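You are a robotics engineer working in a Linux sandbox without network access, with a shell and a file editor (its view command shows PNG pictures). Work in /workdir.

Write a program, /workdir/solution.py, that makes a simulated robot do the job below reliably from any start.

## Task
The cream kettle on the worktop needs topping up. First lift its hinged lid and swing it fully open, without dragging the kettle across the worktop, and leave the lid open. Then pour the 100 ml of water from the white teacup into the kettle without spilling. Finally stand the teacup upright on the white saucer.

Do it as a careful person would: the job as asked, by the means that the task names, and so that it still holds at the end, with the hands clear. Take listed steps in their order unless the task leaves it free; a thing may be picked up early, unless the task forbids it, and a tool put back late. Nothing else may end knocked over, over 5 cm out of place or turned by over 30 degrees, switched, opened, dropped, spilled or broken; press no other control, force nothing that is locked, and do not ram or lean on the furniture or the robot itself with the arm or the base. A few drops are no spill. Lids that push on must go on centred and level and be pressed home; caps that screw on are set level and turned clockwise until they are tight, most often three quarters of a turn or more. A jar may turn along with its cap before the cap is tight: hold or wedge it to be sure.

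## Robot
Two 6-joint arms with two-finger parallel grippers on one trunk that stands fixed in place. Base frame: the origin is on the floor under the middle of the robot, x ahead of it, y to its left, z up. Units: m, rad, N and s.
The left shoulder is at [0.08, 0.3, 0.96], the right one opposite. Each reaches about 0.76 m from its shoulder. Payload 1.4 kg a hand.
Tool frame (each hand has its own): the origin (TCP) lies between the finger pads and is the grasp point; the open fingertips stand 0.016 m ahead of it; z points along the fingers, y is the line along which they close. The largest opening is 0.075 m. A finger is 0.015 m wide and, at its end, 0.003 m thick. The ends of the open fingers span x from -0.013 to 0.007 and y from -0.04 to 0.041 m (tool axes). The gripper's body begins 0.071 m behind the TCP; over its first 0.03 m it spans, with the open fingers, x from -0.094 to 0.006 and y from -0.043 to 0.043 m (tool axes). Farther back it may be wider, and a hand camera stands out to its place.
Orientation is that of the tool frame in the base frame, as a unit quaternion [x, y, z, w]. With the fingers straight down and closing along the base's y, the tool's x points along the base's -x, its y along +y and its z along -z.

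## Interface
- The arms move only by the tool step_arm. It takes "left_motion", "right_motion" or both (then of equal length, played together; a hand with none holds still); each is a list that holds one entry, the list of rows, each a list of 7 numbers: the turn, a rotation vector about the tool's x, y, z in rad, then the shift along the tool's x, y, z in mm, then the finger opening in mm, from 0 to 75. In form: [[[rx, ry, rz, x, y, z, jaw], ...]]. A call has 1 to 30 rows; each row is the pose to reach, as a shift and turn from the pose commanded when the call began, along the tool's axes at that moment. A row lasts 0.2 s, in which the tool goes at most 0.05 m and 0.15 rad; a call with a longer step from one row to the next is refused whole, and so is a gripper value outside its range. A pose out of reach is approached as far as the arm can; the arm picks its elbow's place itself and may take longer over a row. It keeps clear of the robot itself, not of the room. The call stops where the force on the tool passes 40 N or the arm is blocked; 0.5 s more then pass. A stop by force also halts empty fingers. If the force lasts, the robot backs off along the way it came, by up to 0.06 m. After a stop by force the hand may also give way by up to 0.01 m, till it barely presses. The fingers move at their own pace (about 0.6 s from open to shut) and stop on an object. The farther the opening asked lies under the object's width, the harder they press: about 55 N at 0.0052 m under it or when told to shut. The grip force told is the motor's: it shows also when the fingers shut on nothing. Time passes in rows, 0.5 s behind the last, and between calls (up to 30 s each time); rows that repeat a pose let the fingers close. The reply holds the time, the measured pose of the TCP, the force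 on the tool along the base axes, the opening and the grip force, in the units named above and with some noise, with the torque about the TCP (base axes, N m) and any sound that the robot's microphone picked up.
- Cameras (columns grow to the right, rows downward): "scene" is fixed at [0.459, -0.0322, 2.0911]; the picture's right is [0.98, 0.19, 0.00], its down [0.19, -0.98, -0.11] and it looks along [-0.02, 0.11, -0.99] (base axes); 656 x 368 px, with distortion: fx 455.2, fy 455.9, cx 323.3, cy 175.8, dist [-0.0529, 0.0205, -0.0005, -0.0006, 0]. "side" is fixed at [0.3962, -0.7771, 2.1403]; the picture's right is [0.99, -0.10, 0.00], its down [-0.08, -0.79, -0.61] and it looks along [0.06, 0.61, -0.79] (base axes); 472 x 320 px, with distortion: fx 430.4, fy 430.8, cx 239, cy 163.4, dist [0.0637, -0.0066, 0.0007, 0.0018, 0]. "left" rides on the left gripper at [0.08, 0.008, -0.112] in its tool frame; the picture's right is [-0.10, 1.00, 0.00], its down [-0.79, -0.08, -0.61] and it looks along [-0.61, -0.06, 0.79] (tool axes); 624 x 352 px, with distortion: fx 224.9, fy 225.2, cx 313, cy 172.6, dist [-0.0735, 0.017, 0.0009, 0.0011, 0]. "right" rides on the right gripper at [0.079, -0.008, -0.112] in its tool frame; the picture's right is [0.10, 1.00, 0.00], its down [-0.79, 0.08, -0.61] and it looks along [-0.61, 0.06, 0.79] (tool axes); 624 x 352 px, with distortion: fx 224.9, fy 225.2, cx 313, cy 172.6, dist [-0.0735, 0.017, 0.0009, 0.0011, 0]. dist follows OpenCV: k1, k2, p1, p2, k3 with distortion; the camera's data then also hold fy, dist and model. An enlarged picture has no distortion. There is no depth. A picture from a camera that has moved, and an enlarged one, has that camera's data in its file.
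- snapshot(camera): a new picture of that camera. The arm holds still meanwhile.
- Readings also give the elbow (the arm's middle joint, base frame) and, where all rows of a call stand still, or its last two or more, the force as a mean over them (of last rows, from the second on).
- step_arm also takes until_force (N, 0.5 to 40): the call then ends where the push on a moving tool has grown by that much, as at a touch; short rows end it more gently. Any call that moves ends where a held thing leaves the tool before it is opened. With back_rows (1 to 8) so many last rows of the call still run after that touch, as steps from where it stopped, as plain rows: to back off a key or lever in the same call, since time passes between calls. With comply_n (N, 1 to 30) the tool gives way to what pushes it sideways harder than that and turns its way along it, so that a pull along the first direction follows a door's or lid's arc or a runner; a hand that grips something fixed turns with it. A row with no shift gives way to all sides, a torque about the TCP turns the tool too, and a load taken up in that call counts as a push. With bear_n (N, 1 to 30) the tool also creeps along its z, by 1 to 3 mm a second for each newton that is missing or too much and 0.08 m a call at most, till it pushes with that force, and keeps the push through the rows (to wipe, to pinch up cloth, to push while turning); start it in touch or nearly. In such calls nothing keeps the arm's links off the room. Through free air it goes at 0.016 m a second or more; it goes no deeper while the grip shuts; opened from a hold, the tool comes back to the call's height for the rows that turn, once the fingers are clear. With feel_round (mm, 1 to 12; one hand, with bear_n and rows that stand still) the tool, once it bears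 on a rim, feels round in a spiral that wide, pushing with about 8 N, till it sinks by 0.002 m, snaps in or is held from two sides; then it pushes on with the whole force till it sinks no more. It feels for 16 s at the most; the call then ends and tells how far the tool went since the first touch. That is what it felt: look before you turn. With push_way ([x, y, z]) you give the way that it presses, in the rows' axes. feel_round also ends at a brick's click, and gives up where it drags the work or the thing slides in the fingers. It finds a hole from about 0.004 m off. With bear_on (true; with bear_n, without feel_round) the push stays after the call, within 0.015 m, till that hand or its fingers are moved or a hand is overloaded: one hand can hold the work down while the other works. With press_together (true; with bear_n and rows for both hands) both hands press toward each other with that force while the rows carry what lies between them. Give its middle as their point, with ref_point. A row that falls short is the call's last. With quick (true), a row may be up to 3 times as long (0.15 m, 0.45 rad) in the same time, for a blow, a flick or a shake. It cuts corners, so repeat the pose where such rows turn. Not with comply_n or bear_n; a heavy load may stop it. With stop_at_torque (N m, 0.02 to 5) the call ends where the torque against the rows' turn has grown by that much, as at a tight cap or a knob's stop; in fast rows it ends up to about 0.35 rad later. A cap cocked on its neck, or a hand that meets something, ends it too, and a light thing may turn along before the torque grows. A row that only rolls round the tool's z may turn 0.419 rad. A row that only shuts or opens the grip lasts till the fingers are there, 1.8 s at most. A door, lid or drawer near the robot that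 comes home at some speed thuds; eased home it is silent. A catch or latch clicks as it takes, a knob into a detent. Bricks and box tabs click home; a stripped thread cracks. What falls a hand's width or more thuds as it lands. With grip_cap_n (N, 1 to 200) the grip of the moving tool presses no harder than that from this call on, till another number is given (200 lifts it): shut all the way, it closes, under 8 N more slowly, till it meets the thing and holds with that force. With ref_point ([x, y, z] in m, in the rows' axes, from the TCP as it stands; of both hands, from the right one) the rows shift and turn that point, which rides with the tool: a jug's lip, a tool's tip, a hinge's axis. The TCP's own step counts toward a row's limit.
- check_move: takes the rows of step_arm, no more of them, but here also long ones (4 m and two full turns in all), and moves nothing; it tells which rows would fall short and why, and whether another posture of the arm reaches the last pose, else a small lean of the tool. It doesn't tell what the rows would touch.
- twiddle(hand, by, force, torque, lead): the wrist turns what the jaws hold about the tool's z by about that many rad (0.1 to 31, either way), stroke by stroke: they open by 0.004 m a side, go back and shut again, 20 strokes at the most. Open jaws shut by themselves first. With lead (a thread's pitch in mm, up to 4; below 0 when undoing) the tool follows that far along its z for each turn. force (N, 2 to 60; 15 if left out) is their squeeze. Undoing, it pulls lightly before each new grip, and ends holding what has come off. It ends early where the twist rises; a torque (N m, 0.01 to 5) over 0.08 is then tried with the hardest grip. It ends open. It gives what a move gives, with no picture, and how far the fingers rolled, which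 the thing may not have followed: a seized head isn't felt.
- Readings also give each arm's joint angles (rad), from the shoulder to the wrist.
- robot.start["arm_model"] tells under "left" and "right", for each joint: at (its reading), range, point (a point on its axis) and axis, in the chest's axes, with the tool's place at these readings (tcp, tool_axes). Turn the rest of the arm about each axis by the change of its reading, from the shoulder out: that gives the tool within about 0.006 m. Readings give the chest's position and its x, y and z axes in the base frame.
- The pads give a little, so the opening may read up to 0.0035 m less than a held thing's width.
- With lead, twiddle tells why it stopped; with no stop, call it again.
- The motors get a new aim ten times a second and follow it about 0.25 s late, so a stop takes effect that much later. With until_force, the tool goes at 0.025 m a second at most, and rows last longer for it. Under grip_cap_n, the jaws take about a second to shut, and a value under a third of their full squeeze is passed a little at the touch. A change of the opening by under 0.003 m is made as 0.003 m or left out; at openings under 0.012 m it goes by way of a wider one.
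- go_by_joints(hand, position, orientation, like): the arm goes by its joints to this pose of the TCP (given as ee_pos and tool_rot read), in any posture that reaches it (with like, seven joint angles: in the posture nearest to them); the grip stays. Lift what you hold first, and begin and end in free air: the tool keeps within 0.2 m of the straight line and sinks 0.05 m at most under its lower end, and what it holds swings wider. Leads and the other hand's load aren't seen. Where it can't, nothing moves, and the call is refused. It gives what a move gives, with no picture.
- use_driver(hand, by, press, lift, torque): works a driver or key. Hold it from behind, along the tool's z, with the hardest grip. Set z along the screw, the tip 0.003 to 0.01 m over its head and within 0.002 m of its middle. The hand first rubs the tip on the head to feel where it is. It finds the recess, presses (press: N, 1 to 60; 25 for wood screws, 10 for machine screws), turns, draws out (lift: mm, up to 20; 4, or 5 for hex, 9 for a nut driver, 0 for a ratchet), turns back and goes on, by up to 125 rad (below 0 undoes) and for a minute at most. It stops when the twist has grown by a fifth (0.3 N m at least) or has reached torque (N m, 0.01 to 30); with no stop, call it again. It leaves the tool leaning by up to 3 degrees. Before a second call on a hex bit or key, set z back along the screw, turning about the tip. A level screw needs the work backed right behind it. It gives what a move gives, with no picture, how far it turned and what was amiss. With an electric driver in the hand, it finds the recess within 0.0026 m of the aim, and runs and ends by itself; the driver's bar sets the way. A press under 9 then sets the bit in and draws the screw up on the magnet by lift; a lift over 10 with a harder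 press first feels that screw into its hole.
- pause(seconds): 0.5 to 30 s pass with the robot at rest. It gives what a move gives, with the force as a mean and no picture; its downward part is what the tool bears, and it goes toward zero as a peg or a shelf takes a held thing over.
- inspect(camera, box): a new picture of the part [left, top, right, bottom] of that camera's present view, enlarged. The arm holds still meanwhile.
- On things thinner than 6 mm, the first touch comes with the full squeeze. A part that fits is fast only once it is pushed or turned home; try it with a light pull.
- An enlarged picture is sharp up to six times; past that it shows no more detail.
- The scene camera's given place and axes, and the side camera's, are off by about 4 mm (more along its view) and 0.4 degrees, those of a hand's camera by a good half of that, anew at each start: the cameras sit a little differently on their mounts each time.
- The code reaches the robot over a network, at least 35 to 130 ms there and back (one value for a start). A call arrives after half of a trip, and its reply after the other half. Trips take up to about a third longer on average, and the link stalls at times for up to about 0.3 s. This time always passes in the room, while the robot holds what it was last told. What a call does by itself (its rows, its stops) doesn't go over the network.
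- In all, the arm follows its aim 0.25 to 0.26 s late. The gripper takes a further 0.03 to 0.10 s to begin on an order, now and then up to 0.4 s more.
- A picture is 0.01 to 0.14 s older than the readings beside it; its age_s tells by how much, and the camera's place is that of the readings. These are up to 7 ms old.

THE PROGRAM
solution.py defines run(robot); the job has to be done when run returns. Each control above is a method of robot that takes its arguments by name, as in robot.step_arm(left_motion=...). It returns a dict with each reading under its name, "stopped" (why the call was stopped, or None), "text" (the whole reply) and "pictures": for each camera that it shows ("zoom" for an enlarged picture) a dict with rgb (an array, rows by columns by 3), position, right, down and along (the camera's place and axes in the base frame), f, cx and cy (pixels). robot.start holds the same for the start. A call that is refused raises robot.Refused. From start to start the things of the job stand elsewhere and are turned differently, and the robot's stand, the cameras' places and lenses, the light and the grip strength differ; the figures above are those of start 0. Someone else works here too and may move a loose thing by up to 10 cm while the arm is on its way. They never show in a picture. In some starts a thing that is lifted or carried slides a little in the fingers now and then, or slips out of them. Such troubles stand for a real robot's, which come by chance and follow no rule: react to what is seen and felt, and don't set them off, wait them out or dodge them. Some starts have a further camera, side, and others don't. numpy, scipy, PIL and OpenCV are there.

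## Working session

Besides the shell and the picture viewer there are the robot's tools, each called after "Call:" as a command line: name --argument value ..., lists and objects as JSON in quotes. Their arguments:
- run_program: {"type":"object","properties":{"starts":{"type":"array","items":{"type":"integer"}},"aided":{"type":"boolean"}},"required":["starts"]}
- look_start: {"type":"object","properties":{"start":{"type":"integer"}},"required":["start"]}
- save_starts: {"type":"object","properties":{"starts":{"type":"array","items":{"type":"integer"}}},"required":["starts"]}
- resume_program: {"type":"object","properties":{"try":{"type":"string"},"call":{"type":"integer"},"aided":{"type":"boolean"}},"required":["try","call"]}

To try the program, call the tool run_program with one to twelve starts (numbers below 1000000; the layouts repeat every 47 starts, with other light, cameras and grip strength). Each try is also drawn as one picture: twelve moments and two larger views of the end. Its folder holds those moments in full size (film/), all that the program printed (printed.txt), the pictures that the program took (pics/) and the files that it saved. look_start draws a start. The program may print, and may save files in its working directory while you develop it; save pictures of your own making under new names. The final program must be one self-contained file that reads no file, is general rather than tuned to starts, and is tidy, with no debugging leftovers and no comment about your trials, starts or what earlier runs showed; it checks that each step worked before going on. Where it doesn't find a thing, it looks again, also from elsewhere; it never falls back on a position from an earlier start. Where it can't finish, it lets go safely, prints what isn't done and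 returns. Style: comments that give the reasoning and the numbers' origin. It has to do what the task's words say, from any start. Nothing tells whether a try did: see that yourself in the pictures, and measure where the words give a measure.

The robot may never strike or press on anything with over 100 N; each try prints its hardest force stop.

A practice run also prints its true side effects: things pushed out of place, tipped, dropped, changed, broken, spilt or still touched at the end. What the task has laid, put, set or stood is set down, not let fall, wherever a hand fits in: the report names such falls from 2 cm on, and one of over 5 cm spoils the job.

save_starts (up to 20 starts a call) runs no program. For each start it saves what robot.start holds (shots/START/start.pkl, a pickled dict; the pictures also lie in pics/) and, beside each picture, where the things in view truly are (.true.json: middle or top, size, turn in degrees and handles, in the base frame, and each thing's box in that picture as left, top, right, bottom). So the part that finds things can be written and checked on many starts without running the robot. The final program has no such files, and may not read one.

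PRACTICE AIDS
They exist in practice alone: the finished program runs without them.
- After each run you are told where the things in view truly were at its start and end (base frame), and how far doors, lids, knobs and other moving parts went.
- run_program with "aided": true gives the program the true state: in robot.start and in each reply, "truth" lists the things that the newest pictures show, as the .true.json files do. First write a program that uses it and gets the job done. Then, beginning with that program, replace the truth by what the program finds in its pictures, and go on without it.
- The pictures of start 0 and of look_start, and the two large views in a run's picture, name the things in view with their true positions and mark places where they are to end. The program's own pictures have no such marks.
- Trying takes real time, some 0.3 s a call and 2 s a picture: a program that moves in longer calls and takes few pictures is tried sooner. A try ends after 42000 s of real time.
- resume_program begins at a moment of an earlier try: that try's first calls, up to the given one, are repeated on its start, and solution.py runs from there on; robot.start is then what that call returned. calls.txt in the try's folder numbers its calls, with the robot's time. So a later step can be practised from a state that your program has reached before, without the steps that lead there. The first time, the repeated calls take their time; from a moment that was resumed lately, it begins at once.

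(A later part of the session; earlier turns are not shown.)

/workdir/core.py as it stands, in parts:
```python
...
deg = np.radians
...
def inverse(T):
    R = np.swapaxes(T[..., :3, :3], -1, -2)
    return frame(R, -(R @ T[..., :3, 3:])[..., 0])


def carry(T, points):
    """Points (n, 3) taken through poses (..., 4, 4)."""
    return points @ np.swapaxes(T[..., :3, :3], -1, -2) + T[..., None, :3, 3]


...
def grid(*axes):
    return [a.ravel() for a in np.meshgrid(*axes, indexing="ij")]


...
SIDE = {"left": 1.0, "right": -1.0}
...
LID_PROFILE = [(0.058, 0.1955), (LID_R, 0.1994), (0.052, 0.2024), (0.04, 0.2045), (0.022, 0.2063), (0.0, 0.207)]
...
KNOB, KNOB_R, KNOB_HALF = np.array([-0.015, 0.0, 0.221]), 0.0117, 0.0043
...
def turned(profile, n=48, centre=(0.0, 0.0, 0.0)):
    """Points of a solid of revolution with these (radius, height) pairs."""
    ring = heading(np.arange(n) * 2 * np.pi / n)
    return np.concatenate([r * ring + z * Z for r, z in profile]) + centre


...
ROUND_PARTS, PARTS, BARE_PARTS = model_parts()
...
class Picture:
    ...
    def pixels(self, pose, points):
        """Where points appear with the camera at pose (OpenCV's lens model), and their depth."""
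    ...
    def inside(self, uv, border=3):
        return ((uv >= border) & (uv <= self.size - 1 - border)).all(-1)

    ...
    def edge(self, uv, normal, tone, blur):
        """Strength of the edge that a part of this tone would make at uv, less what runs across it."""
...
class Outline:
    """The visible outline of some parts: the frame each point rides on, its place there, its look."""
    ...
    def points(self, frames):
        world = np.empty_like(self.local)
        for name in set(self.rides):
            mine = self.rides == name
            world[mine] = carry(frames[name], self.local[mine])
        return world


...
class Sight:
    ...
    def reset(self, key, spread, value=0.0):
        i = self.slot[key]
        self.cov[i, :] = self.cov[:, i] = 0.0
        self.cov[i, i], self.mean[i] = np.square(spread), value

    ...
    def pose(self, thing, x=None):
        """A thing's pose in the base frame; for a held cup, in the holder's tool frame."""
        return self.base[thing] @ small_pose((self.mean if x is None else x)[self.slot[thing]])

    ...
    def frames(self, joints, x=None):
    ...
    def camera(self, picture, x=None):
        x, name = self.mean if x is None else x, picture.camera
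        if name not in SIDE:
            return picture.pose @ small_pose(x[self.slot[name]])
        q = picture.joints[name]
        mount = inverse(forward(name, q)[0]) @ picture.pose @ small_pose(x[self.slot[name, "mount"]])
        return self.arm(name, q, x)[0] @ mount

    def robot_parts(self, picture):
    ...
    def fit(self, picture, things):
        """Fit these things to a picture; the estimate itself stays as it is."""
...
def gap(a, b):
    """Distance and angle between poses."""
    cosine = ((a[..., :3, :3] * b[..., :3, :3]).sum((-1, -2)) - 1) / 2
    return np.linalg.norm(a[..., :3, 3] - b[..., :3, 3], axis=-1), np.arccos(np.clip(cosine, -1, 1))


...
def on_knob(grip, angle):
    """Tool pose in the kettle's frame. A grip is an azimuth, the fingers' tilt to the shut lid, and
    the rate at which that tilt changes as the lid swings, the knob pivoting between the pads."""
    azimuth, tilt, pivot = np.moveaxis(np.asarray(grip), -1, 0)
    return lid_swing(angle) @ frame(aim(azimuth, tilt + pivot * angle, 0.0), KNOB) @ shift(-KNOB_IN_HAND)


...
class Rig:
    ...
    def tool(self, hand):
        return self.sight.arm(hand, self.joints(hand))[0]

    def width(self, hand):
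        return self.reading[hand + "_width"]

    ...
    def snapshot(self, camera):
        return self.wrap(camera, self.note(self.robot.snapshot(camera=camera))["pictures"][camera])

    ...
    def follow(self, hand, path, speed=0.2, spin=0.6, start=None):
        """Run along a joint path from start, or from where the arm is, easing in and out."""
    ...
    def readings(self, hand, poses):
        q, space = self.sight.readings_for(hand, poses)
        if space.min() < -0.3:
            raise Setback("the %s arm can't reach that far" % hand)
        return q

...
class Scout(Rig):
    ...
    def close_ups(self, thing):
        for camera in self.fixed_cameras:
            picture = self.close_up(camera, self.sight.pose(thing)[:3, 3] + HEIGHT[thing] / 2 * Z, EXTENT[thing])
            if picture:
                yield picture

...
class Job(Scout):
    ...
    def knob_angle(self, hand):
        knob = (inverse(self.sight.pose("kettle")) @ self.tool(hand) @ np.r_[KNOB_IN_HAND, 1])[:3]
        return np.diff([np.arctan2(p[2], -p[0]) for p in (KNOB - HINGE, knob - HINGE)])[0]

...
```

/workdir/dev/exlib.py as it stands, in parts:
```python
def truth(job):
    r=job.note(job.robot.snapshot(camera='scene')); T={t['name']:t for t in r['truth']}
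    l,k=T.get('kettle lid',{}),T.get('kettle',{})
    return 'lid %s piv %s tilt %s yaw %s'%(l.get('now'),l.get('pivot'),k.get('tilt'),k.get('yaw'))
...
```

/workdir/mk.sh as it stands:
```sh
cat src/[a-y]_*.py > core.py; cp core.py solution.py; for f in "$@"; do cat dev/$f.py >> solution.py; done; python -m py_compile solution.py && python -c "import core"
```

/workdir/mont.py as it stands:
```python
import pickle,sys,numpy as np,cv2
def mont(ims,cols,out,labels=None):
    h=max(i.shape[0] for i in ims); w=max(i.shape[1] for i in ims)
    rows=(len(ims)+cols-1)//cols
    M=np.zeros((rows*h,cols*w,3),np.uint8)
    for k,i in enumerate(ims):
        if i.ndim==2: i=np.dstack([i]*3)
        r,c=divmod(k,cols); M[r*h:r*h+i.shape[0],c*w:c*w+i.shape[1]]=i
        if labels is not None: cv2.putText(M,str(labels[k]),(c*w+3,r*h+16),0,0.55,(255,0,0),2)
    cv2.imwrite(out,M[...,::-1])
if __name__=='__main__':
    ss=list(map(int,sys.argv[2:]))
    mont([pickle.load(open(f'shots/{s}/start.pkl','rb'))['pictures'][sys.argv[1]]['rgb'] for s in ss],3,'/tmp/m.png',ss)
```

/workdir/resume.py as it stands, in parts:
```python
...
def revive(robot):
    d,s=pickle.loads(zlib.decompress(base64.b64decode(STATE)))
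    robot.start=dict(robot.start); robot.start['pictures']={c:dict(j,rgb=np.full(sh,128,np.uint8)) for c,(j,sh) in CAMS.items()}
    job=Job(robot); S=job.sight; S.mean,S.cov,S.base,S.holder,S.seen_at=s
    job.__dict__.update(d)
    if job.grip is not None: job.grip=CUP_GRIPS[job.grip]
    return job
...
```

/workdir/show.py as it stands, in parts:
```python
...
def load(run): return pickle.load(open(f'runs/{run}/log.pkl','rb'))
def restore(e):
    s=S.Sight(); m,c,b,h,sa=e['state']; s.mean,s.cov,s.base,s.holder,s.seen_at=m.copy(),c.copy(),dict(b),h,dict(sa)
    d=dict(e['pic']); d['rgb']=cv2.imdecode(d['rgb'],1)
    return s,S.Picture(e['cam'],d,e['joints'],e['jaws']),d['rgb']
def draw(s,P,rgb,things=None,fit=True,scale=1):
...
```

```bash
cd /workdir && cat show.py; cat tr.sh; cat resume.py; cat dev/exlib.py; ls runs | tail -12; ./tr.sh 047_start28 | grep -n -A40 push_lid | cut -c1-170 | head -60
```

```text
"""show.py RUN i j k ... [-raw|-nofit] [-s2] [-t=kettle] : pictures of the log with the outline as fitted from the logged state."""
import sys,pickle,cv2,numpy as np
import core as S
from mont import mont
def load(run): return pickle.load(open(f'runs/{run}/log.pkl','rb'))
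def restore(e):
    s=S.Sight(); m,c,b,h,sa=e['state']; s.mean,s.cov,s.base,s.holder,s.seen_at=m.copy(),c.copy(),dict(b),h,dict(sa)
    d=dict(e['pic']); d['rgb']=cv2.imdecode(d['rgb'],1)
    return s,S.Picture(e['cam'],d,e['joints'],e['jaws']),d['rgb']
def draw(s,P,rgb,things=None,fit=True,scale=1):
    things=things or list(s.base)
    im=cv2.resize(rgb,None,fx=scale,fy=scale,interpolation=cv2.INTER_CUBIC)
    x=s.mean
    if fit: x,_,sup,_=s.fit(P,things); print({k:(round(float(a),2),int(b)) for k,(a,b) in sup.items() if b},'lid %.1f'%np.degrees(x[s.slot['lid']][0]))
    fr=s.frames(P.joints,x); cam=s.camera(P,x)
    o=S.Outline(P,cam,fr,[p for t in things for p in s.parts(t)],s.robot_parts(P))
    if len(o.local):
        uv=P.pixels(cam,o.points(fr))[0]
        ok=np.max([P.edge(uv+k*o.normal,o.normal,o.tone,.8) for k in(-1,0,1)],0)>1.5
        for u,g in zip(uv,ok): cv2.circle(im,tuple(np.round((u+.5)*scale-.5).astype(int).tolist()),1,(0,200,0) if g else (255,0,0),-1)
        if '-crop' in sys.argv:
            a=np.maximum((uv.min(0)-15)*scale,0).astype(int); b=((uv.max(0)+15)*scale).astype(int); im=im[a[1]:b[1],a[0]:b[0]]
    return im
if __name__=='__main__':
    ims=[];tags=[]; opt={a[1]:a[2:].lstrip('=') for a in sys.argv if a.startswith('-')}
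    for a in sys.argv[1:]:
        if a.startswith('-'): continue
        if '_' in a: L=load(a); continue
        s,P,rgb=restore(L[int(a)]); tags.append(a)
        ims.append(rgb if '-raw' in sys.argv else draw(s,P,rgb,opt['t'].split(',') if 't' in opt else None,fit='-nofit' not in sys.argv,scale=int(opt.get('s',1))))
    mont(ims,int(opt.get('w',2 if len(ims)<=6 else 3)),'/tmp/m.png',tags)
#!/bin/sh
# usage: tr.sh run_dir [from] [to]
grep -v 'joints allow' runs/$1/trace.txt | sed -e 's/np\.float64//g; s/np\.int64//g; s/array//g; s/np\.True_/T/g; s/np\.False_/F/g' | awk -v a=${2:-0} -v b=${3:-99999} '$1>=a && $1<=b' | cut -c1-190
"""resume.py RUN CALL : writes dev/state.py with the job's state after that call."""
import sys,pickle,os,base64,zlib,json,numpy as np
run,call=sys.argv[1],int(sys.argv[2])
if os.path.exists(f'runs/{run}/states.pkl'):
    S=pickle.load(open(f'runs/{run}/states.pkl','rb')); b=S[max(k for k in S if k<=call)]
else:
    L=pickle.load(open(f'runs/{run}/log.pkl','rb')); b=pickle.dumps((eval(sys.argv[4]),L[int(sys.argv[3])]['state']))
cams={}
for c in('scene','side'):
    f=f'runs/{run}/pics/000_{c}.json'
    if os.path.exists(f):
        import cv2
        cams[c]=(json.load(open(f)),cv2.imread(f[:-4]+'png').shape)
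open('dev/state.py','w').write('''
import base64,zlib
STATE=%r
CAMS=%r
CALLS[0]=%d
def revive(robot):
    d,s=pickle.loads(zlib.decompress(base64.b64decode(STATE)))
    robot.start=dict(robot.start); robot.start['pictures']={c:dict(j,rgb=np.full(sh,128,np.uint8)) for c,(j,sh) in CAMS.items()}
    job=Job(robot); S=job.sight; S.mean,S.cov,S.base,S.holder,S.seen_at=s
    job.__dict__.update(d)
    if job.grip is not None: job.grip=CUP_GRIPS[job.grip]
    return job
'''%(base64.b64encode(zlib.compress(b)).decode(),cams,call))

def truth(job):
    r=job.note(job.robot.snapshot(camera='scene')); T={t['name']:t for t in r['truth']}
    l,k=T.get('kettle lid',{}),T.get('kettle',{})
    return 'lid %s piv %s tilt %s yaw %s'%(l.get('now'),l.get('pivot'),k.get('tilt'),k.get('yaw'))
def status(job,tag,T0):
    K=job.sight.pose('kettle')[:3,:3]
    print(tag,*['%s d%s F%s'%(h[0],np.round(1000*K.T@(job.tool(h)-T0[h])[:3,3]).astype(int),np.round(K.T@job.reading[h+'_contact_force']).astype(int)) for h in SIDE],'w%.0f'%(1000*max(job.width(h) for h in SIDE)),truth(job))
def wrench_lead(job,hand,f,t=np.zeros(3),q=None,at=None):
    q = job.joints(hand) if q is None else q
    tool, nudged = forward(hand, q)[0], forward(hand, q + 1e-6 * np.eye(6))[0]
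    slopes = np.c_[nudged[:, :3, 3] - tool[:3, 3], to_vector(nudged[:, :3, :3] @ tool[:3, :3].T)] / 1e-6
    if at is not None: t=t+np.cross(tool[:3,:3]@at,f)
    return slopes @ np.r_[f, t] / JOINT_STIFFNESS
def pulses(job,hand,way,pre,forces,extra=4.0,at=FINGERTIP,twist=0.55,quick=False,htorque=0.0):
    o=other(hand); K=job.sight.pose('kettle')[:3,:3]; T0={h:job.tool(h) for h in SIDE}
    q0={h:job.joints(h) for h in SIDE}
    up=wrench_lead(job,hand,Z,at=KNOB_IN_HAND); tw=wrench_lead(job,hand,0*Z,twist*K[:,1]); dn=wrench_lead(job,o,K@way,htorque*K[:,1],at=at)
    print('leads',up,tw,dn,q0)
    now={hand:0*up,o:pre*dn}; tw0=tw
    for F in forces:
        D=max(F+extra,8)
        tw=tw0*(1+to_vector(job.tool(hand)[:3,:3]@T0[hand][:3,:3].T)@K[:,1]*10/twist*np.array([0,0,0,0,0,1]))
        keys=[(now[hand],now[o]),(3*up+tw,D*dn),(F*up+tw,D*dn),None,None,None,(3*up+tw,D*dn),(3*up+tw,6*dn)]
        rows={hand:[],o:[]}; last=keys[0]
        for i,k in enumerate(keys[1:]):
            k=k or last
            n=1
            for h,a,b in zip((hand,o),last,k):
                d,an=gap(forward(h,q0[h]+a)[0],forward(h,q0[h]+b)[0]); m=3 if quick and i==5 else 1; n=max(n,int(max(d/0.045,an/0.135)/m)+1)
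            for h,a,b in zip((hand,o),last,k): rows[h]+=list(np.linspace(a,b,n+1)[1:])
            last=k
        try: job.send({h:(forward(h,q0[h]+np.array(rows[h]))[0],forward(h,q0[h]+now[h])[0]) for h in SIDE},**({'quick':True} if quick else {}))
        except Setback as e: print(e); status(job,F,T0); return
        now={hand:last[0],o:last[1]}
        print('%.1f'%np.degrees(to_vector(job.tool(hand)[:3,:3]@T0[hand][:3,:3].T)@K[:,1]),end=' '); status(job,'%.1f'%F,T0)
        if job.tool(hand)[2,3]-T0[hand][2,3]>0.0055: break
    job.send({h:(forward(h,q0[h]+np.linspace(now[h],now[h]*(h==o),4))[0],forward(h,q0[h]+now[h])[0]) for h in SIDE}); status(job,'relax',T0)
046_start28
046_start44
046_start7
047_start18
047_start2
047_start28
047_start3
047_start4
047_start5
047_start6
047_start8
048_start2
81:113   push_lid left
82-113    reach left kettle
83-115     fit 35 left kettle 0.95/596 saucer 0.61/164 cup 0.77/120 z2.3 LID 29.0 [0.647, -0.019, 1.109] CUP err [ 3. -1. -0.] tilt 0/0
84-117     fit 36 left kettle 0.93/812 saucer 0.83/120 lid 0.80/20 z2.2 LID 29.0 [0.647, -0.019, 1.109] CUP err [ 3. -1. -0.] tilt 0/0
85-119     fit 37 left kettle 0.89/488 saucer 0.75/160 lid 1.00/156 z2.2 LID 29.0 [0.647, -0.019, 1.109] CUP err [ 3. -1. -0.] tilt 0/0
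86-122     fit 38 left kettle 0.85/408 saucer 0.80/164 lid 0.98/168 z1.6 LID 29.0 [0.647, -0.019, 1.109] CUP err [ 3. -1. -0.] tilt 0/0
87-125     fit 39 left kettle 0.71/356 saucer 0.84/124 lid 0.97/136 z0.9 LID 29.1 [0.647, -0.019, 1.109] CUP err [ 3. -1. -0.] tilt 0/0
88-129     = [ 0.3 -0.4  0.4]
89-133    swing left
90-134     = 82.7
91-134   clear_hands
92-137   lid_is_open
93-137    find kettle
94-138     fit 40 scene kettle 0.81/684 lid 0.92/225 z2.1 LID 81.9 [0.647, -0.019, 1.109]
95-139     fit 41 side kettle 0.81/1170 lid 0.47/188 z1.0 LID 81.9 [0.647, -0.019, 1.109]
96-139     = [ 0.587 -0.016  0.91 ] -4
97-141    fit 42 scene kettle 0.52/783 lid 0.21/280 z0.4 LID 81.9 [0.647, -0.019, 1.109]
98-141    fit 43 side kettle 0.80/1221 lid 0.38/223 z0.3 LID 81.9 [0.647, -0.019, 1.109]
99-141    fit 42 scene kettle 0.80/684 lid 0.87/229 z2.4 LID 81.9 [0.647, -0.019, 1.109]
100-141    fit 43 side kettle 0.83/1184 lid 0.55/204 z1.8 LID 81.9 [0.647, -0.019, 1.109]
101-141    = True
102-141  pour
103-141   find kettle
104-142    fit 44 scene kettle 0.79/684 lid 0.86/229 z2.4 LID 81.9 [0.647, -0.019, 1.109]
105-143    fit 45 side kettle 0.80/1179 lid 0.46/192 z1.0 LID 81.9 [0.647, -0.019, 1.109]
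106-143    = [ 0.587 -0.016  0.91 ] -4
107-143   find saucer
108-144    fit 46 scene saucer 1.00/600 z0.2
109-145    fit 47 side saucer 0.97/600 z0.7
110-145    = [ 0.477 -0.339  0.91 ] 0
111-145   find cup
112-146    fit 48 scene cup 0.73/708 handle 0.40/120 z0.4 CUP err [ 4. -0. -0.] tilt 0/0
113-147    fit 49 side cup 0.33/564 handle 0.24/68 z0.6 CUP err [ 4. -0. -0.] tilt 0/0
114-147    marks 48 scene now 25 best 25 at 0 other 15
115-147    = [0.425 0.169 0.91 ] 40
116-147   take_cup
117-147    reach left cup
118-150     fit 50 left  z0.0 LID 81.9 [0.647, -0.019, 1.109] CUP err [ 4. -0. -0.] tilt 0/0
119-150     fit 50 left  z0.0 CUP err [ 4. -0. -0.] tilt 0/0
120-152     fit 51 left cup 0.87/284 handle 0.44/36 z1.8 LID 81.9 [0.647, -0.019, 1.109] CUP err [ 4. -2. -0.] tilt 0/0
121-152     marks 51 left now 9 best 9 at 358 other 2
```

```bash
cd /workdir && for s in 2 3 4 5 8 18 28; do echo "== $s"; ./tr.sh 047_start$s | grep -E 'plan|swing|knob w' | tail -8 | cut -c1-150; done
```

```text
== 2
 88   swing left
 92   knob w22 a85.5 [ 73  -5 272] [136 429 213] roll 66 TRUE lid 82.0 piv [0.402, -0.143, 1.109] tilt 2 yaw 169.0
105   plan ('left', ([112.508,  80.006,  -0.   ]), '82', None)
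122   knob w23 a-0.2 [-14  -4 220] [140 430 213] roll 2 TRUE lid 2.9 piv [0.408, -0.144, 1.109] tilt 0 yaw 169.0
122   swing left
124   knob w23 a15.3 [ -6  -4 238] [140 430 213] roll 16 TRUE lid 18.8 piv [0.408, -0.144, 1.109] tilt 0 yaw 169.0
124   swing left
127   knob w23 a83.4 [ 71  -9 272] [140 430 213] roll 66 TRUE lid 82.0 piv [0.399, -0.135, 1.109] tilt 1 yaw 173.0
== 3
 59    knob w23 a1.0 [-12   4 220] [-77   2 200] roll -0 TRUE lid 0.0 piv [0.669, 0.089, 1.109] tilt 0 yaw 57.0
 61     knob w23 a6.1 [-12   4 227] [-77   1 199] roll -4 TRUE lid 3.5 piv [0.669, 0.089, 1.109] tilt 0 yaw 57.0
 71   plan ('left', ([247.518,  80.006,  -0.   ]), '82', None)
 89   knob w23 a1.6 [-11   3 221] [-709   19  204] roll -2 TRUE lid 2.8 piv [0.668, 0.089, 1.109] tilt 0 yaw 57.0
 89   swing left
 91   knob w23 a17.5 [ -1   4 239] [-709   19  204] roll -15 TRUE lid 17.6 piv [0.666, 0.09, 1.109] tilt 0 yaw 57.0
 91   swing left
 93   knob w22 a84.4 [ 72   4 271] [-709   20  205] roll -67 TRUE lid 82.0 piv [0.667, 0.089, 1.109] tilt 0 yaw 56.0
== 4
 58    knob w23 a1.7 [-11  -3 221] [-72 -14 204] roll -0 TRUE lid 0.0 piv [0.681, -0.017, 1.109] tilt 0 yaw -87.0
 60     knob w23 a6.0 [-13  -4 227] [-75 -12 203] roll 4 TRUE lid 4.1 piv [0.681, -0.017, 1.109] tilt 0 yaw -88.0
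 70   plan ('right', ([112.508,  87.006,  -0.   ]), '82', None)
 84   knob w23 a3.6 [-11  -4 223] [-525 -416  223] roll 2 TRUE lid 2.9 piv [0.682, -0.017, 1.109] tilt 0 yaw -87.0
 84   swing right
 86   knob w23 a16.6 [ -5  -2 239] [-525 -416  223] roll 15 TRUE lid 16.5 piv [0.684, -0.016, 1.109] tilt 0 yaw -87.0
 86   swing right
 88   knob w23 a83.7 [ 70  -2 273] [-525 -416  223] roll 66 TRUE lid 82.0 piv [0.683, -0.017, 1.109] tilt 0 yaw -87.0
== 5
 75     knob w23 a3.6 [-11  -1 224] [-70 -11 200] roll 5 TRUE lid 0.0 piv [0.619, -0.071, 1.109] tilt 0 yaw -128.0
 77     knob w23 a4.6 [-10  -1 225] [-70 -11 200] roll 6 TRUE lid 0.0 piv [0.619, -0.071, 1.109] tilt 0 yaw -128.0
 89   plan ('left', ([90.007, 87.006, -0.   ]), '82', None)
105   knob w23 a2.3 [-11  -4 221] [654 -28 200] roll 1 TRUE lid 2.9 piv [0.623, -0.08, 1.109] tilt 0 yaw -127.0
105   swing left
107   knob w23 a17.5 [ -3  -4 239] [654 -28 200] roll 15 TRUE lid 16.8 piv [0.624, -0.08, 1.109] tilt 0 yaw -128.0
107   swing left
109   knob w23 a85.1 [ 72   0 276] [654 -28 200] roll 81 TRUE lid 82.0 piv [0.629, -0.083, 1.109] tilt 0 yaw -127.0
== 8
166     knob w22 a3.8 [-13  -2 224] [-80  -1 201] roll 13 TRUE lid 0.0 piv [0.664, -0.161, 1.109] tilt 0 yaw -74.0
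168     knob w22 a3.9 [-13  -2 225] [-78  -2 201] roll 13 TRUE lid 0.0 piv [0.664, -0.161, 1.109] tilt 0 yaw -74.0
179   plan ('right', ([120.009,  80.006,  -0.   ]), '82', None)
197   knob w22 a1.2 [-10  -3 221] [-746 -168  208] roll 1 TRUE lid 2.9 piv [0.671, -0.159, 1.109] tilt 0 yaw -70.0
197   swing right
199   knob w22 a16.4 [ -2  -3 238] [-746 -168  207] roll 14 TRUE lid 17.1 piv [0.671, -0.159, 1.109] tilt 0 yaw -70.0
199   swing right
201   knob w22 a84.3 [ 71   0 268] [-746 -169  208] roll 61 TRUE lid 82.0 piv [0.673, -0.157, 1.109] tilt 0 yaw -68.0
== 18
 67    knob w22 a2.1 [-11   3 221] [ 88  -2 174] roll -0 TRUE lid -0.0 piv [0.602, 0.097, 1.109] tilt 0 yaw 153.0
 69     knob w22 a8.1 [-11   4 230] [ 89  -4 174] roll -5 TRUE lid 5.0 piv [0.602, 0.097, 1.109] tilt 0 yaw 154.0
 79   plan ('right', ([240.018,  87.006,  -0.   ]), '82', None)
 93   knob w23 a2.8 [-10   4 222] [ 577 -239  204] roll -3 TRUE lid 2.8 piv [0.602, 0.097, 1.109] tilt 0 yaw 153.0
 93   swing right
 95   knob w23 a16.4 [ -4   2 238] [ 577 -239  204] roll -14 TRUE lid 16.1 piv [0.604, 0.098, 1.109] tilt 0 yaw 153.0
 95   swing right
 97   knob w23 a82.1 [ 69   3 272] [ 577 -239  204] roll -59 TRUE lid 82.0 piv [0.602, 0.098, 1.109] tilt 0 yaw 153.0
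== 28
 80     knob w23 a6.9 [-13  -5 228] [-75   7 199] roll 6 TRUE lid 6.4 piv [0.648, -0.018, 1.109] tilt 0 yaw -3.0
 90   plan ('right', ([45.003, 87.006,  0.15 ]), '30', ([-0.654,  1.396,  1.396,  0.08 ,  0.   ]))
109   knob w23 a2.3 [-18  -2 222] [-367  551  209] roll 2 TRUE lid 2.9 piv [0.648, -0.018, 1.109] tilt 0 yaw -3.0
109   swing right
111   knob w23 a14.7 [ -8  -4 236] [-367  551  210] roll 11 TRUE lid 14.6 piv [0.648, -0.018, 1.109] tilt 0 yaw -4.0
111   swing right
113   knob w23 a31.2 [  6  -3 252] [-368  551  210] roll 21 TRUE lid 28.9 piv [0.647, -0.019, 1.109] tilt 0 yaw -4.0
133    swing left
```

```bash
cd /workdir && ./tr.sh 047_start2 80 93 | grep -v ' fit ' | cut -c1-150; ./tr.sh 047_start2 | grep plan | head -3
cat > dev/ex.py <<'EOF'

def experiment(robot):
    job=revive(robot); JOB[0]=job
    hand=[h for h in SIDE if abs(job.width(h)-2*KNOB_R)<0.007][0]
    K=job.sight.pose('kettle'); rel=inverse(K)@job.tool(hand); a0=job.knob_angle(hand)
    grips=np.stack(grid(deg(np.arange(0,360,7.5)),deg([52,62,72,80,87,93,98]),[0.0]),-1)
    grip=grips[np.argmin(gap(on_knob(grips,a0),rel)[1])]; print(hand,np.degrees(grip))
    start=deg(18)
    for a in deg([50,66,72,76,79,82]):
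        path=job.readings(hand,K@np.array([on_knob(grip,x) for x in np.linspace(start,a,16)]))
        job.follow(hand,path[1:],0.03,0.35,start=path[0]); start=a
        job.sight.reset('lid',deg(4),job.knob_angle(hand)); o='%.0f hand %.1f'%(np.degrees(a),np.degrees(job.sight.lid))
        for P in [job.snapshot(hand)]+list(job.close_ups('kettle')):
            f=job.sight.fit(P,['kettle']); i=job.sight.slot['lid'][0]
            o+=' | %s %.1f+-%.1f %.2f/%d'%(P.camera,np.degrees(f.mean[i]),np.degrees(f.cov[i,i]**.5),*f.support['lid'])
        print(o,truth(job))
EOF
python resume.py 047_start3 91 && sh mk.sh trace state exlib ex
```

```text
 84    = [-0.2  0.4  1.3]
 86   knob w22 a4.5 [-12  -5 226] [136 429 213] roll 3 TRUE lid 2.9 piv [0.41, -0.145, 1.109] tilt 0 yaw 168.0
 86   swing left
 87    = 16.4
 88   knob w22 a16.4 [ -7  -5 241] [136 429 213] roll 15 TRUE lid 15.9 piv [0.41, -0.145, 1.109] tilt 0 yaw 168.0
 88   swing left
 91    = 85.5
 92   knob w22 a85.5 [ 73  -5 272] [136 429 213] roll 66 TRUE lid 82.0 piv [0.402, -0.143, 1.109] tilt 2 yaw 169.0
 92   clear_hands
 26    plan ('left', ([98., 87.,  0.]), 'spout', ([-0.235, -0.875, -0.423]))
 72   plan ('left', ([112.508,  80.006,  -0.   ]), '82', None)
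105   plan ('left', ([112.508,  80.006,  -0.   ]), '82', None)
```

Call:
resume_program --try "047_start3" --call 91 --aided true

```text
start 3: the program ran to its end; ended at 156 s after 30 calls; force stops 0; side effects: kettle lid is still touched; picture: runs/049_start3/film.png
truly, at the start (base frame, m): kettle lid middle [0.636, 0.041, 1.109], turned to -0.0 degrees (shut 0.0, open 82.0); teacup middle [0.569, 0.352, 0.941], turned -61.0 degrees; kettle middle [0.652, 0.064, 1.008], turned 57.0 degrees; saucer middle [0.421, -0.272, 0.92], turned -61.0 degrees; dishwasher power button middle [0.35, 0.27, 0.771], slid to -0.0 (shut 0.0, open 0.002); dishwasher program dial middle [0.341, 0.21, 0.777], turned to 0.0 degrees (shut 0.0, open 240.0); top right waiters' station drawer middle [0.576, -0.372, 0.788], slid to 0.0 (shut 0.0, open 0.475); coffee machine pod lever middle [0.635, -0.6, 1.145], turned to -0.0 degrees (shut 0.0, open 95.0)
truly, at the end (base frame, m): kettle lid middle [0.662, 0.082, 1.166], turned to 81.5 degrees (shut 0.0, open 82.0); teacup middle [0.569, 0.352, 0.941], turned -61.0 degrees; kettle middle [0.651, 0.064, 1.008], turned 56.0 degrees; saucer middle [0.421, -0.272, 0.92], turned -61.0 degrees; lid middle [0.848, 0.25, 1.12], turned -90.0 degrees; kettle switch middle [0.745, 0.03, 0.932], turned to 0.0 degrees (shut 0.0, open 14.0); water bottle middle [0.848, 0.25, 1.016], turned -90.0 degrees; ramekin middle [0.858, 0.1, 0.933], turned 180.0 degrees; dishwasher tablet middle [0.858, 0.086, 0.925], turned 180.0 degrees; dishwasher tablet middle [0.858, 0.114, 0.925], turned 180.0 degrees; washing-up liquid's pump middle [0.849, 0.42, 1.106], slid to -0.0 (shut 0.0, open 0.015); coffee machine pod lever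 middle [0.635, -0.6, 1.145], turned to -0.0 degrees (shut 0.0, open 95.0); pump bottle of washing-up liquid middle [0.858, 0.42, 0.996], turned -180.0 degrees; kettle base middle [0.717, -0.252, 0.921], turned -90.0 degrees
truly, parts that move: kettle lid turns from 0 (shut) to 82 (open) degrees: -0 at the start, -0 to 81.5 on the way, 81.5 at the end; dishwasher power button slides from 0 (shut) to 2 (open) mm: -0 at the start, -0 to -0 on the way, -0 at the end; dishwasher program dial turns from 0 (shut) to 240 (open) degrees: 0 at the start, 0 to 0 on the way, 0 at the end; top right waiters' station drawer slides from 0 (shut) to 475 (open) mm: 0 at the start, 0 to 0 on the way, 0 at the end; coffee machine pod lever turns from 0 (shut) to 95 (open) degrees: -0 at the start, -0 to -0 on the way, -0 at the end; kettle switch turns from 0 (shut) to 14 (open) degrees: -0 at the start, -0 to -0 on the way, 0 at the end; washing-up liquid's pump slides from 0 (shut) to 15 (open) mm: -0 at the start, -0 to -0 on the way, -0 at the end; dishwasher start button slides from 0 (shut) to 2 (open) mm: -0 at the start, -0 to -0 on the way, -0 at the end
left [247.5  80.    0. ]
50 hand 50.5 | left 51.1+-0.5 0.77/342 | scene 51.0+-0.5 0.31/89 | side 51.1+-0.8 0.70/137 lid 49.8 piv [0.667, 0.089, 1.109] tilt 0 yaw 57.0
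66 hand 66.6 | left 67.2+-0.5 0.67/375 | scene 68.8+-0.3 0.76/132 | side 68.1+-0.8 0.63/127 lid 65.8 piv [0.667, 0.089, 1.109] tilt 0 yaw 57.0
72 hand 72.6 | left 72.7+-0.6 0.65/386 | scene 73.5+-0.3 0.44/128 | side 73.6+-0.6 0.73/131 lid 71.2 piv [0.667, 0.089, 1.109] tilt 0 yaw 57.0
76 hand 76.7 | left 77.8+-0.6 0.57/343 | scene 77.1+-0.3 0.56/122 | side 78.1+-0.6 0.66/121 lid 75.6 piv [0.667, 0.089, 1.109] tilt 0 yaw 57.0
79 hand 79.6 | left 80.7+-0.6 0.56/352 | scene 80.2+-0.4 0.36/132 | side 80.9+-0.6 0.61/118 lid 78.5 piv [0.667, 0.089, 1.109] tilt 0 yaw 56.0
82 hand 82.9 | left 83.7+-0.6 0.58/358 | scene 84.5+-0.5 0.29/151 | side 83.9+-0.5 0.58/111 lid 81.5 piv [0.667, 0.089, 1.109] tilt 0 yaw 56.0
```

```bash
cd /workdir && python show.py 049_start3 6 7 8 -s2 -t=kettle -crop -w3
```

```text
{'kettle': (0.8, 783), 'lid': (0.65, 386)} lid 72.7
{'kettle': (0.76, 712), 'lid': (0.45, 132)} lid 73.5
{'kettle': (0.78, 577), 'lid': (0.7, 131)} lid 73.5
```

View /tmp/m.png

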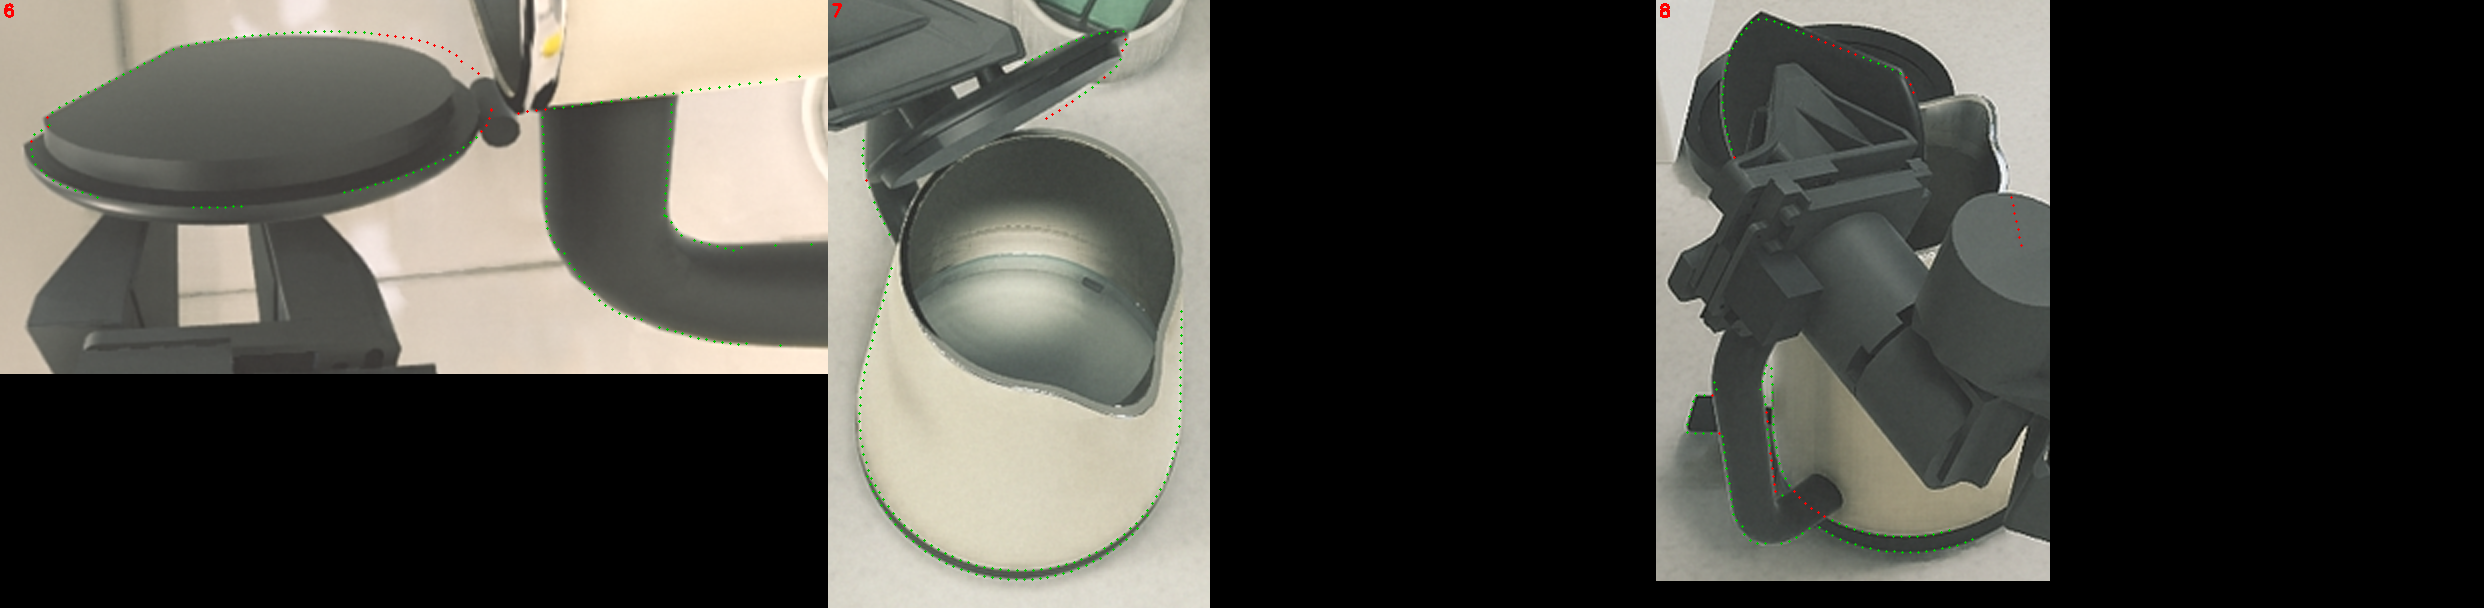

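```bash
cd /workdir && cat > t_lidshape.py <<'EOF'
import show,core as S,numpy as np,sys,cv2
from scipy.optimize import minimize
from mont import mont
def parts(p):
    pr,pz,rear,front,rim0,rim1,R,cutx,cutz=p
    prof=[(R-.001,rim0),(R,rim1)]+S.LID_PROFILE[2:]
    dome=S.turned(prof); cut=dome[:,0]<cutx; dome[cut,2]=np.minimum(dome[cut,2],cutz); dome[cut,0]=cutx
    plug=S.turned([(pr,pz),(pr,S.KETTLE_TOP+.002)]); plug[:,0]=np.clip(plug[:,0],front,rear)
    S.PARTS['kettle'][-3]=('lid',S.DARK,dome); S.BARE_PARTS[1]=('lid',S.DARK,plug)
p0=np.array([.053,.1915,.046,-.039,.1955,.1994,.059,-.042,.2005])
E=[]
for run in sys.argv[1:]:
    n=0
    for e in show.load(run):
        T={t['name']:t for t in e['truth'] or []}; a=T.get('kettle lid',{}).get('now',0)
        if a<25 or (e['cam'] not in S.SIDE and np.any(e['pic'].get('dist',0))): continue
        s,P,rgb=show.restore(e)
        uv,d=P.pixels(s.camera(P),s.pose('kettle')[None,:3,3]+[0,0,.2])
        if not P.inside(uv[0]) or d[0]<0.02 or (e['cam'] in S.SIDE and d[0]>.3): continue
        if n>=(18 if '049' in run else 5): break
        n+=1; E.append([s,P,rgb,a,None])
print(len(E))
p=p0
for it in range(3):
    parts(p)
    for e in E:
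        s,P,_,a,_=e; s.reset('lid',S.deg(.1),S.deg(a)); f=s.fit(P,['kettle']); e[4]=(s.camera(P,f.mean),s.frames(P.joints,f.mean),s.robot_parts(P),f.support['lid'])
    print('support',np.mean([e[4][3][0] for e in E]))
    def score(p):
        parts(p); tot=0
        for s,P,_,a,(cam,fr,hid,_) in E:
            o=S.Outline(P,cam,fr,s.parts('kettle'),hid,4.0); m=o.rides=='lid'
            if m.sum()<10: continue
            uv=P.pixels(cam,o.points(fr)[m])[0]; st=P.edge(uv,o.normal[m],o.tone[m],1.2)
            tot+=(st/(st+8)).mean()*min(m.sum(),80)
        return tot
    best=score(p)
    for k in range(len(p)):
        tr=[(score(p+d*np.eye(len(p))[k]),d) for d in ((-.003,-.002,-.001,.001,.002,.003) if it==0 else (-.001,-.0005,.0005,.001))]
        sc,d=max(tr)
        if sc>best: best=sc; p=p+d*np.eye(len(p))[k]
    print(best,np.round(p,4))
parts(p); out=[]
for s,P,rgb,a,_ in E:
    s.reset('lid',S.deg(4),S.deg(a)); f=s.fit(P,['kettle']); out.append((P.camera in S.SIDE,np.degrees(f.mean[s.slot['lid']][0])-a,f.support['lid'][0]))
out=np.array(out)
for h in(0,1): o=out[out[:,0]==h]; print(h,o[:,1].mean(),o[:,1].std(),o[:,2].mean(),np.round(o[:,1],1))
EOF
time python t_lidshape.py 049_start3 047_start2 047_start28 047_start4 047_start5 047_start8
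```

```text
39
support 0.4823750785083443
574.9803769000703 [ 0.05    0.1945  0.046  -0.036   0.1955  0.2004  0.059  -0.042   0.2005]
support 0.6349056140288106
637.4708884521531 [ 0.0505  0.1945  0.046  -0.037   0.1955  0.2009  0.059  -0.042   0.2005]
support 0.6599159429036523
647.1663823388425 [ 0.051   0.1945  0.046  -0.037   0.1955  0.2014  0.059  -0.042   0.2005]
0 1.068583181244867 1.493285542833148 0.7376233785945528 [ 1.3  0.2  3.  -0.4  2.1 -0.3  1.6  0.3  1.6  0.3  1.3  0.3  0.8  2.8
  1.2  2.6  0.8  3.9  2.6 -0.3  2.6  0.2  2.6 -1.5 -0.6 -1.9  0.2 -2.
  3.   0.6  3.   0.5  2.9]
1 0.20172760851209817 0.6040426514725206 0.8831691582862704 [-0.4 -0.4  0.1  1.4  0.4  0.2]
real	1m7.468s
user	1m39.137s
sys	0m2.656s
```

```bash
cd /workdir && sed -i 's/^p0=.*/p0=np.array([.051,.1935,.046,-.037,.199,.2014,.059,-.042,.2015])/' t_lidshape.py && cat >> t_lidshape.py <<'EOF'
ims=[]
for i in (0,1,2,6,7,8,15,16,17):
    s,P,rgb,a,_=E[i]; s.reset('lid',S.deg(.1),S.deg(a)); f=s.fit(P,['kettle']); s.mean=f.mean
    uv=P.pixels(s.camera(P),S.carry(s.frames(P.joints)['lid'],S.turned(S.LID_PROFILE)))[0]; a=np.maximum(2*uv.min(0)-40,0).astype(int); b=(2*uv.max(0)+40).astype(int)
    ims.append(show.draw(s,P,rgb,['kettle'],fit=False,scale=2)[a[1]:b[1],a[0]:b[0]])
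mont(ims,3,'/tmp/m.png',[str(i) for i in range(9)])
EOF
python t_lidshape.py 049_start3 047_start2 047_start28 047_start4 047_start5 047_start8
```

```text
39
support 0.608668167912649
640.5029034960392 [ 0.052   0.1945  0.046  -0.04    0.198   0.2014  0.059  -0.042   0.1985]
support 0.6541408914230059
669.972082099982 [ 0.053   0.1945  0.046  -0.04    0.198   0.2014  0.0595 -0.043   0.1985]
support 0.6746564923931491
667.7311342442771 [ 0.0525  0.1945  0.045  -0.04    0.199   0.2014  0.0595 -0.043   0.1985]
0 0.46217584972546244 1.6515585542059523 0.7318953572355557 [-0.4 -0.3  0.1 -1.   2.  -0.5  1.7 -0.2  1.5 -0.4  1.5  0.1 -0.4  2.8
 -0.4  2.7 -0.4  3.8  0.2 -0.5  2.5 -0.4  0.3 -2.2 -0.9 -2.9 -0.2 -2.7
  2.9  0.6  2.9  0.5  2.8]
1 0.4494566330328844 0.36965681547112206 0.9258779246261533 [-0.1  0.3  0.6  1.1  0.5  0.2]
```

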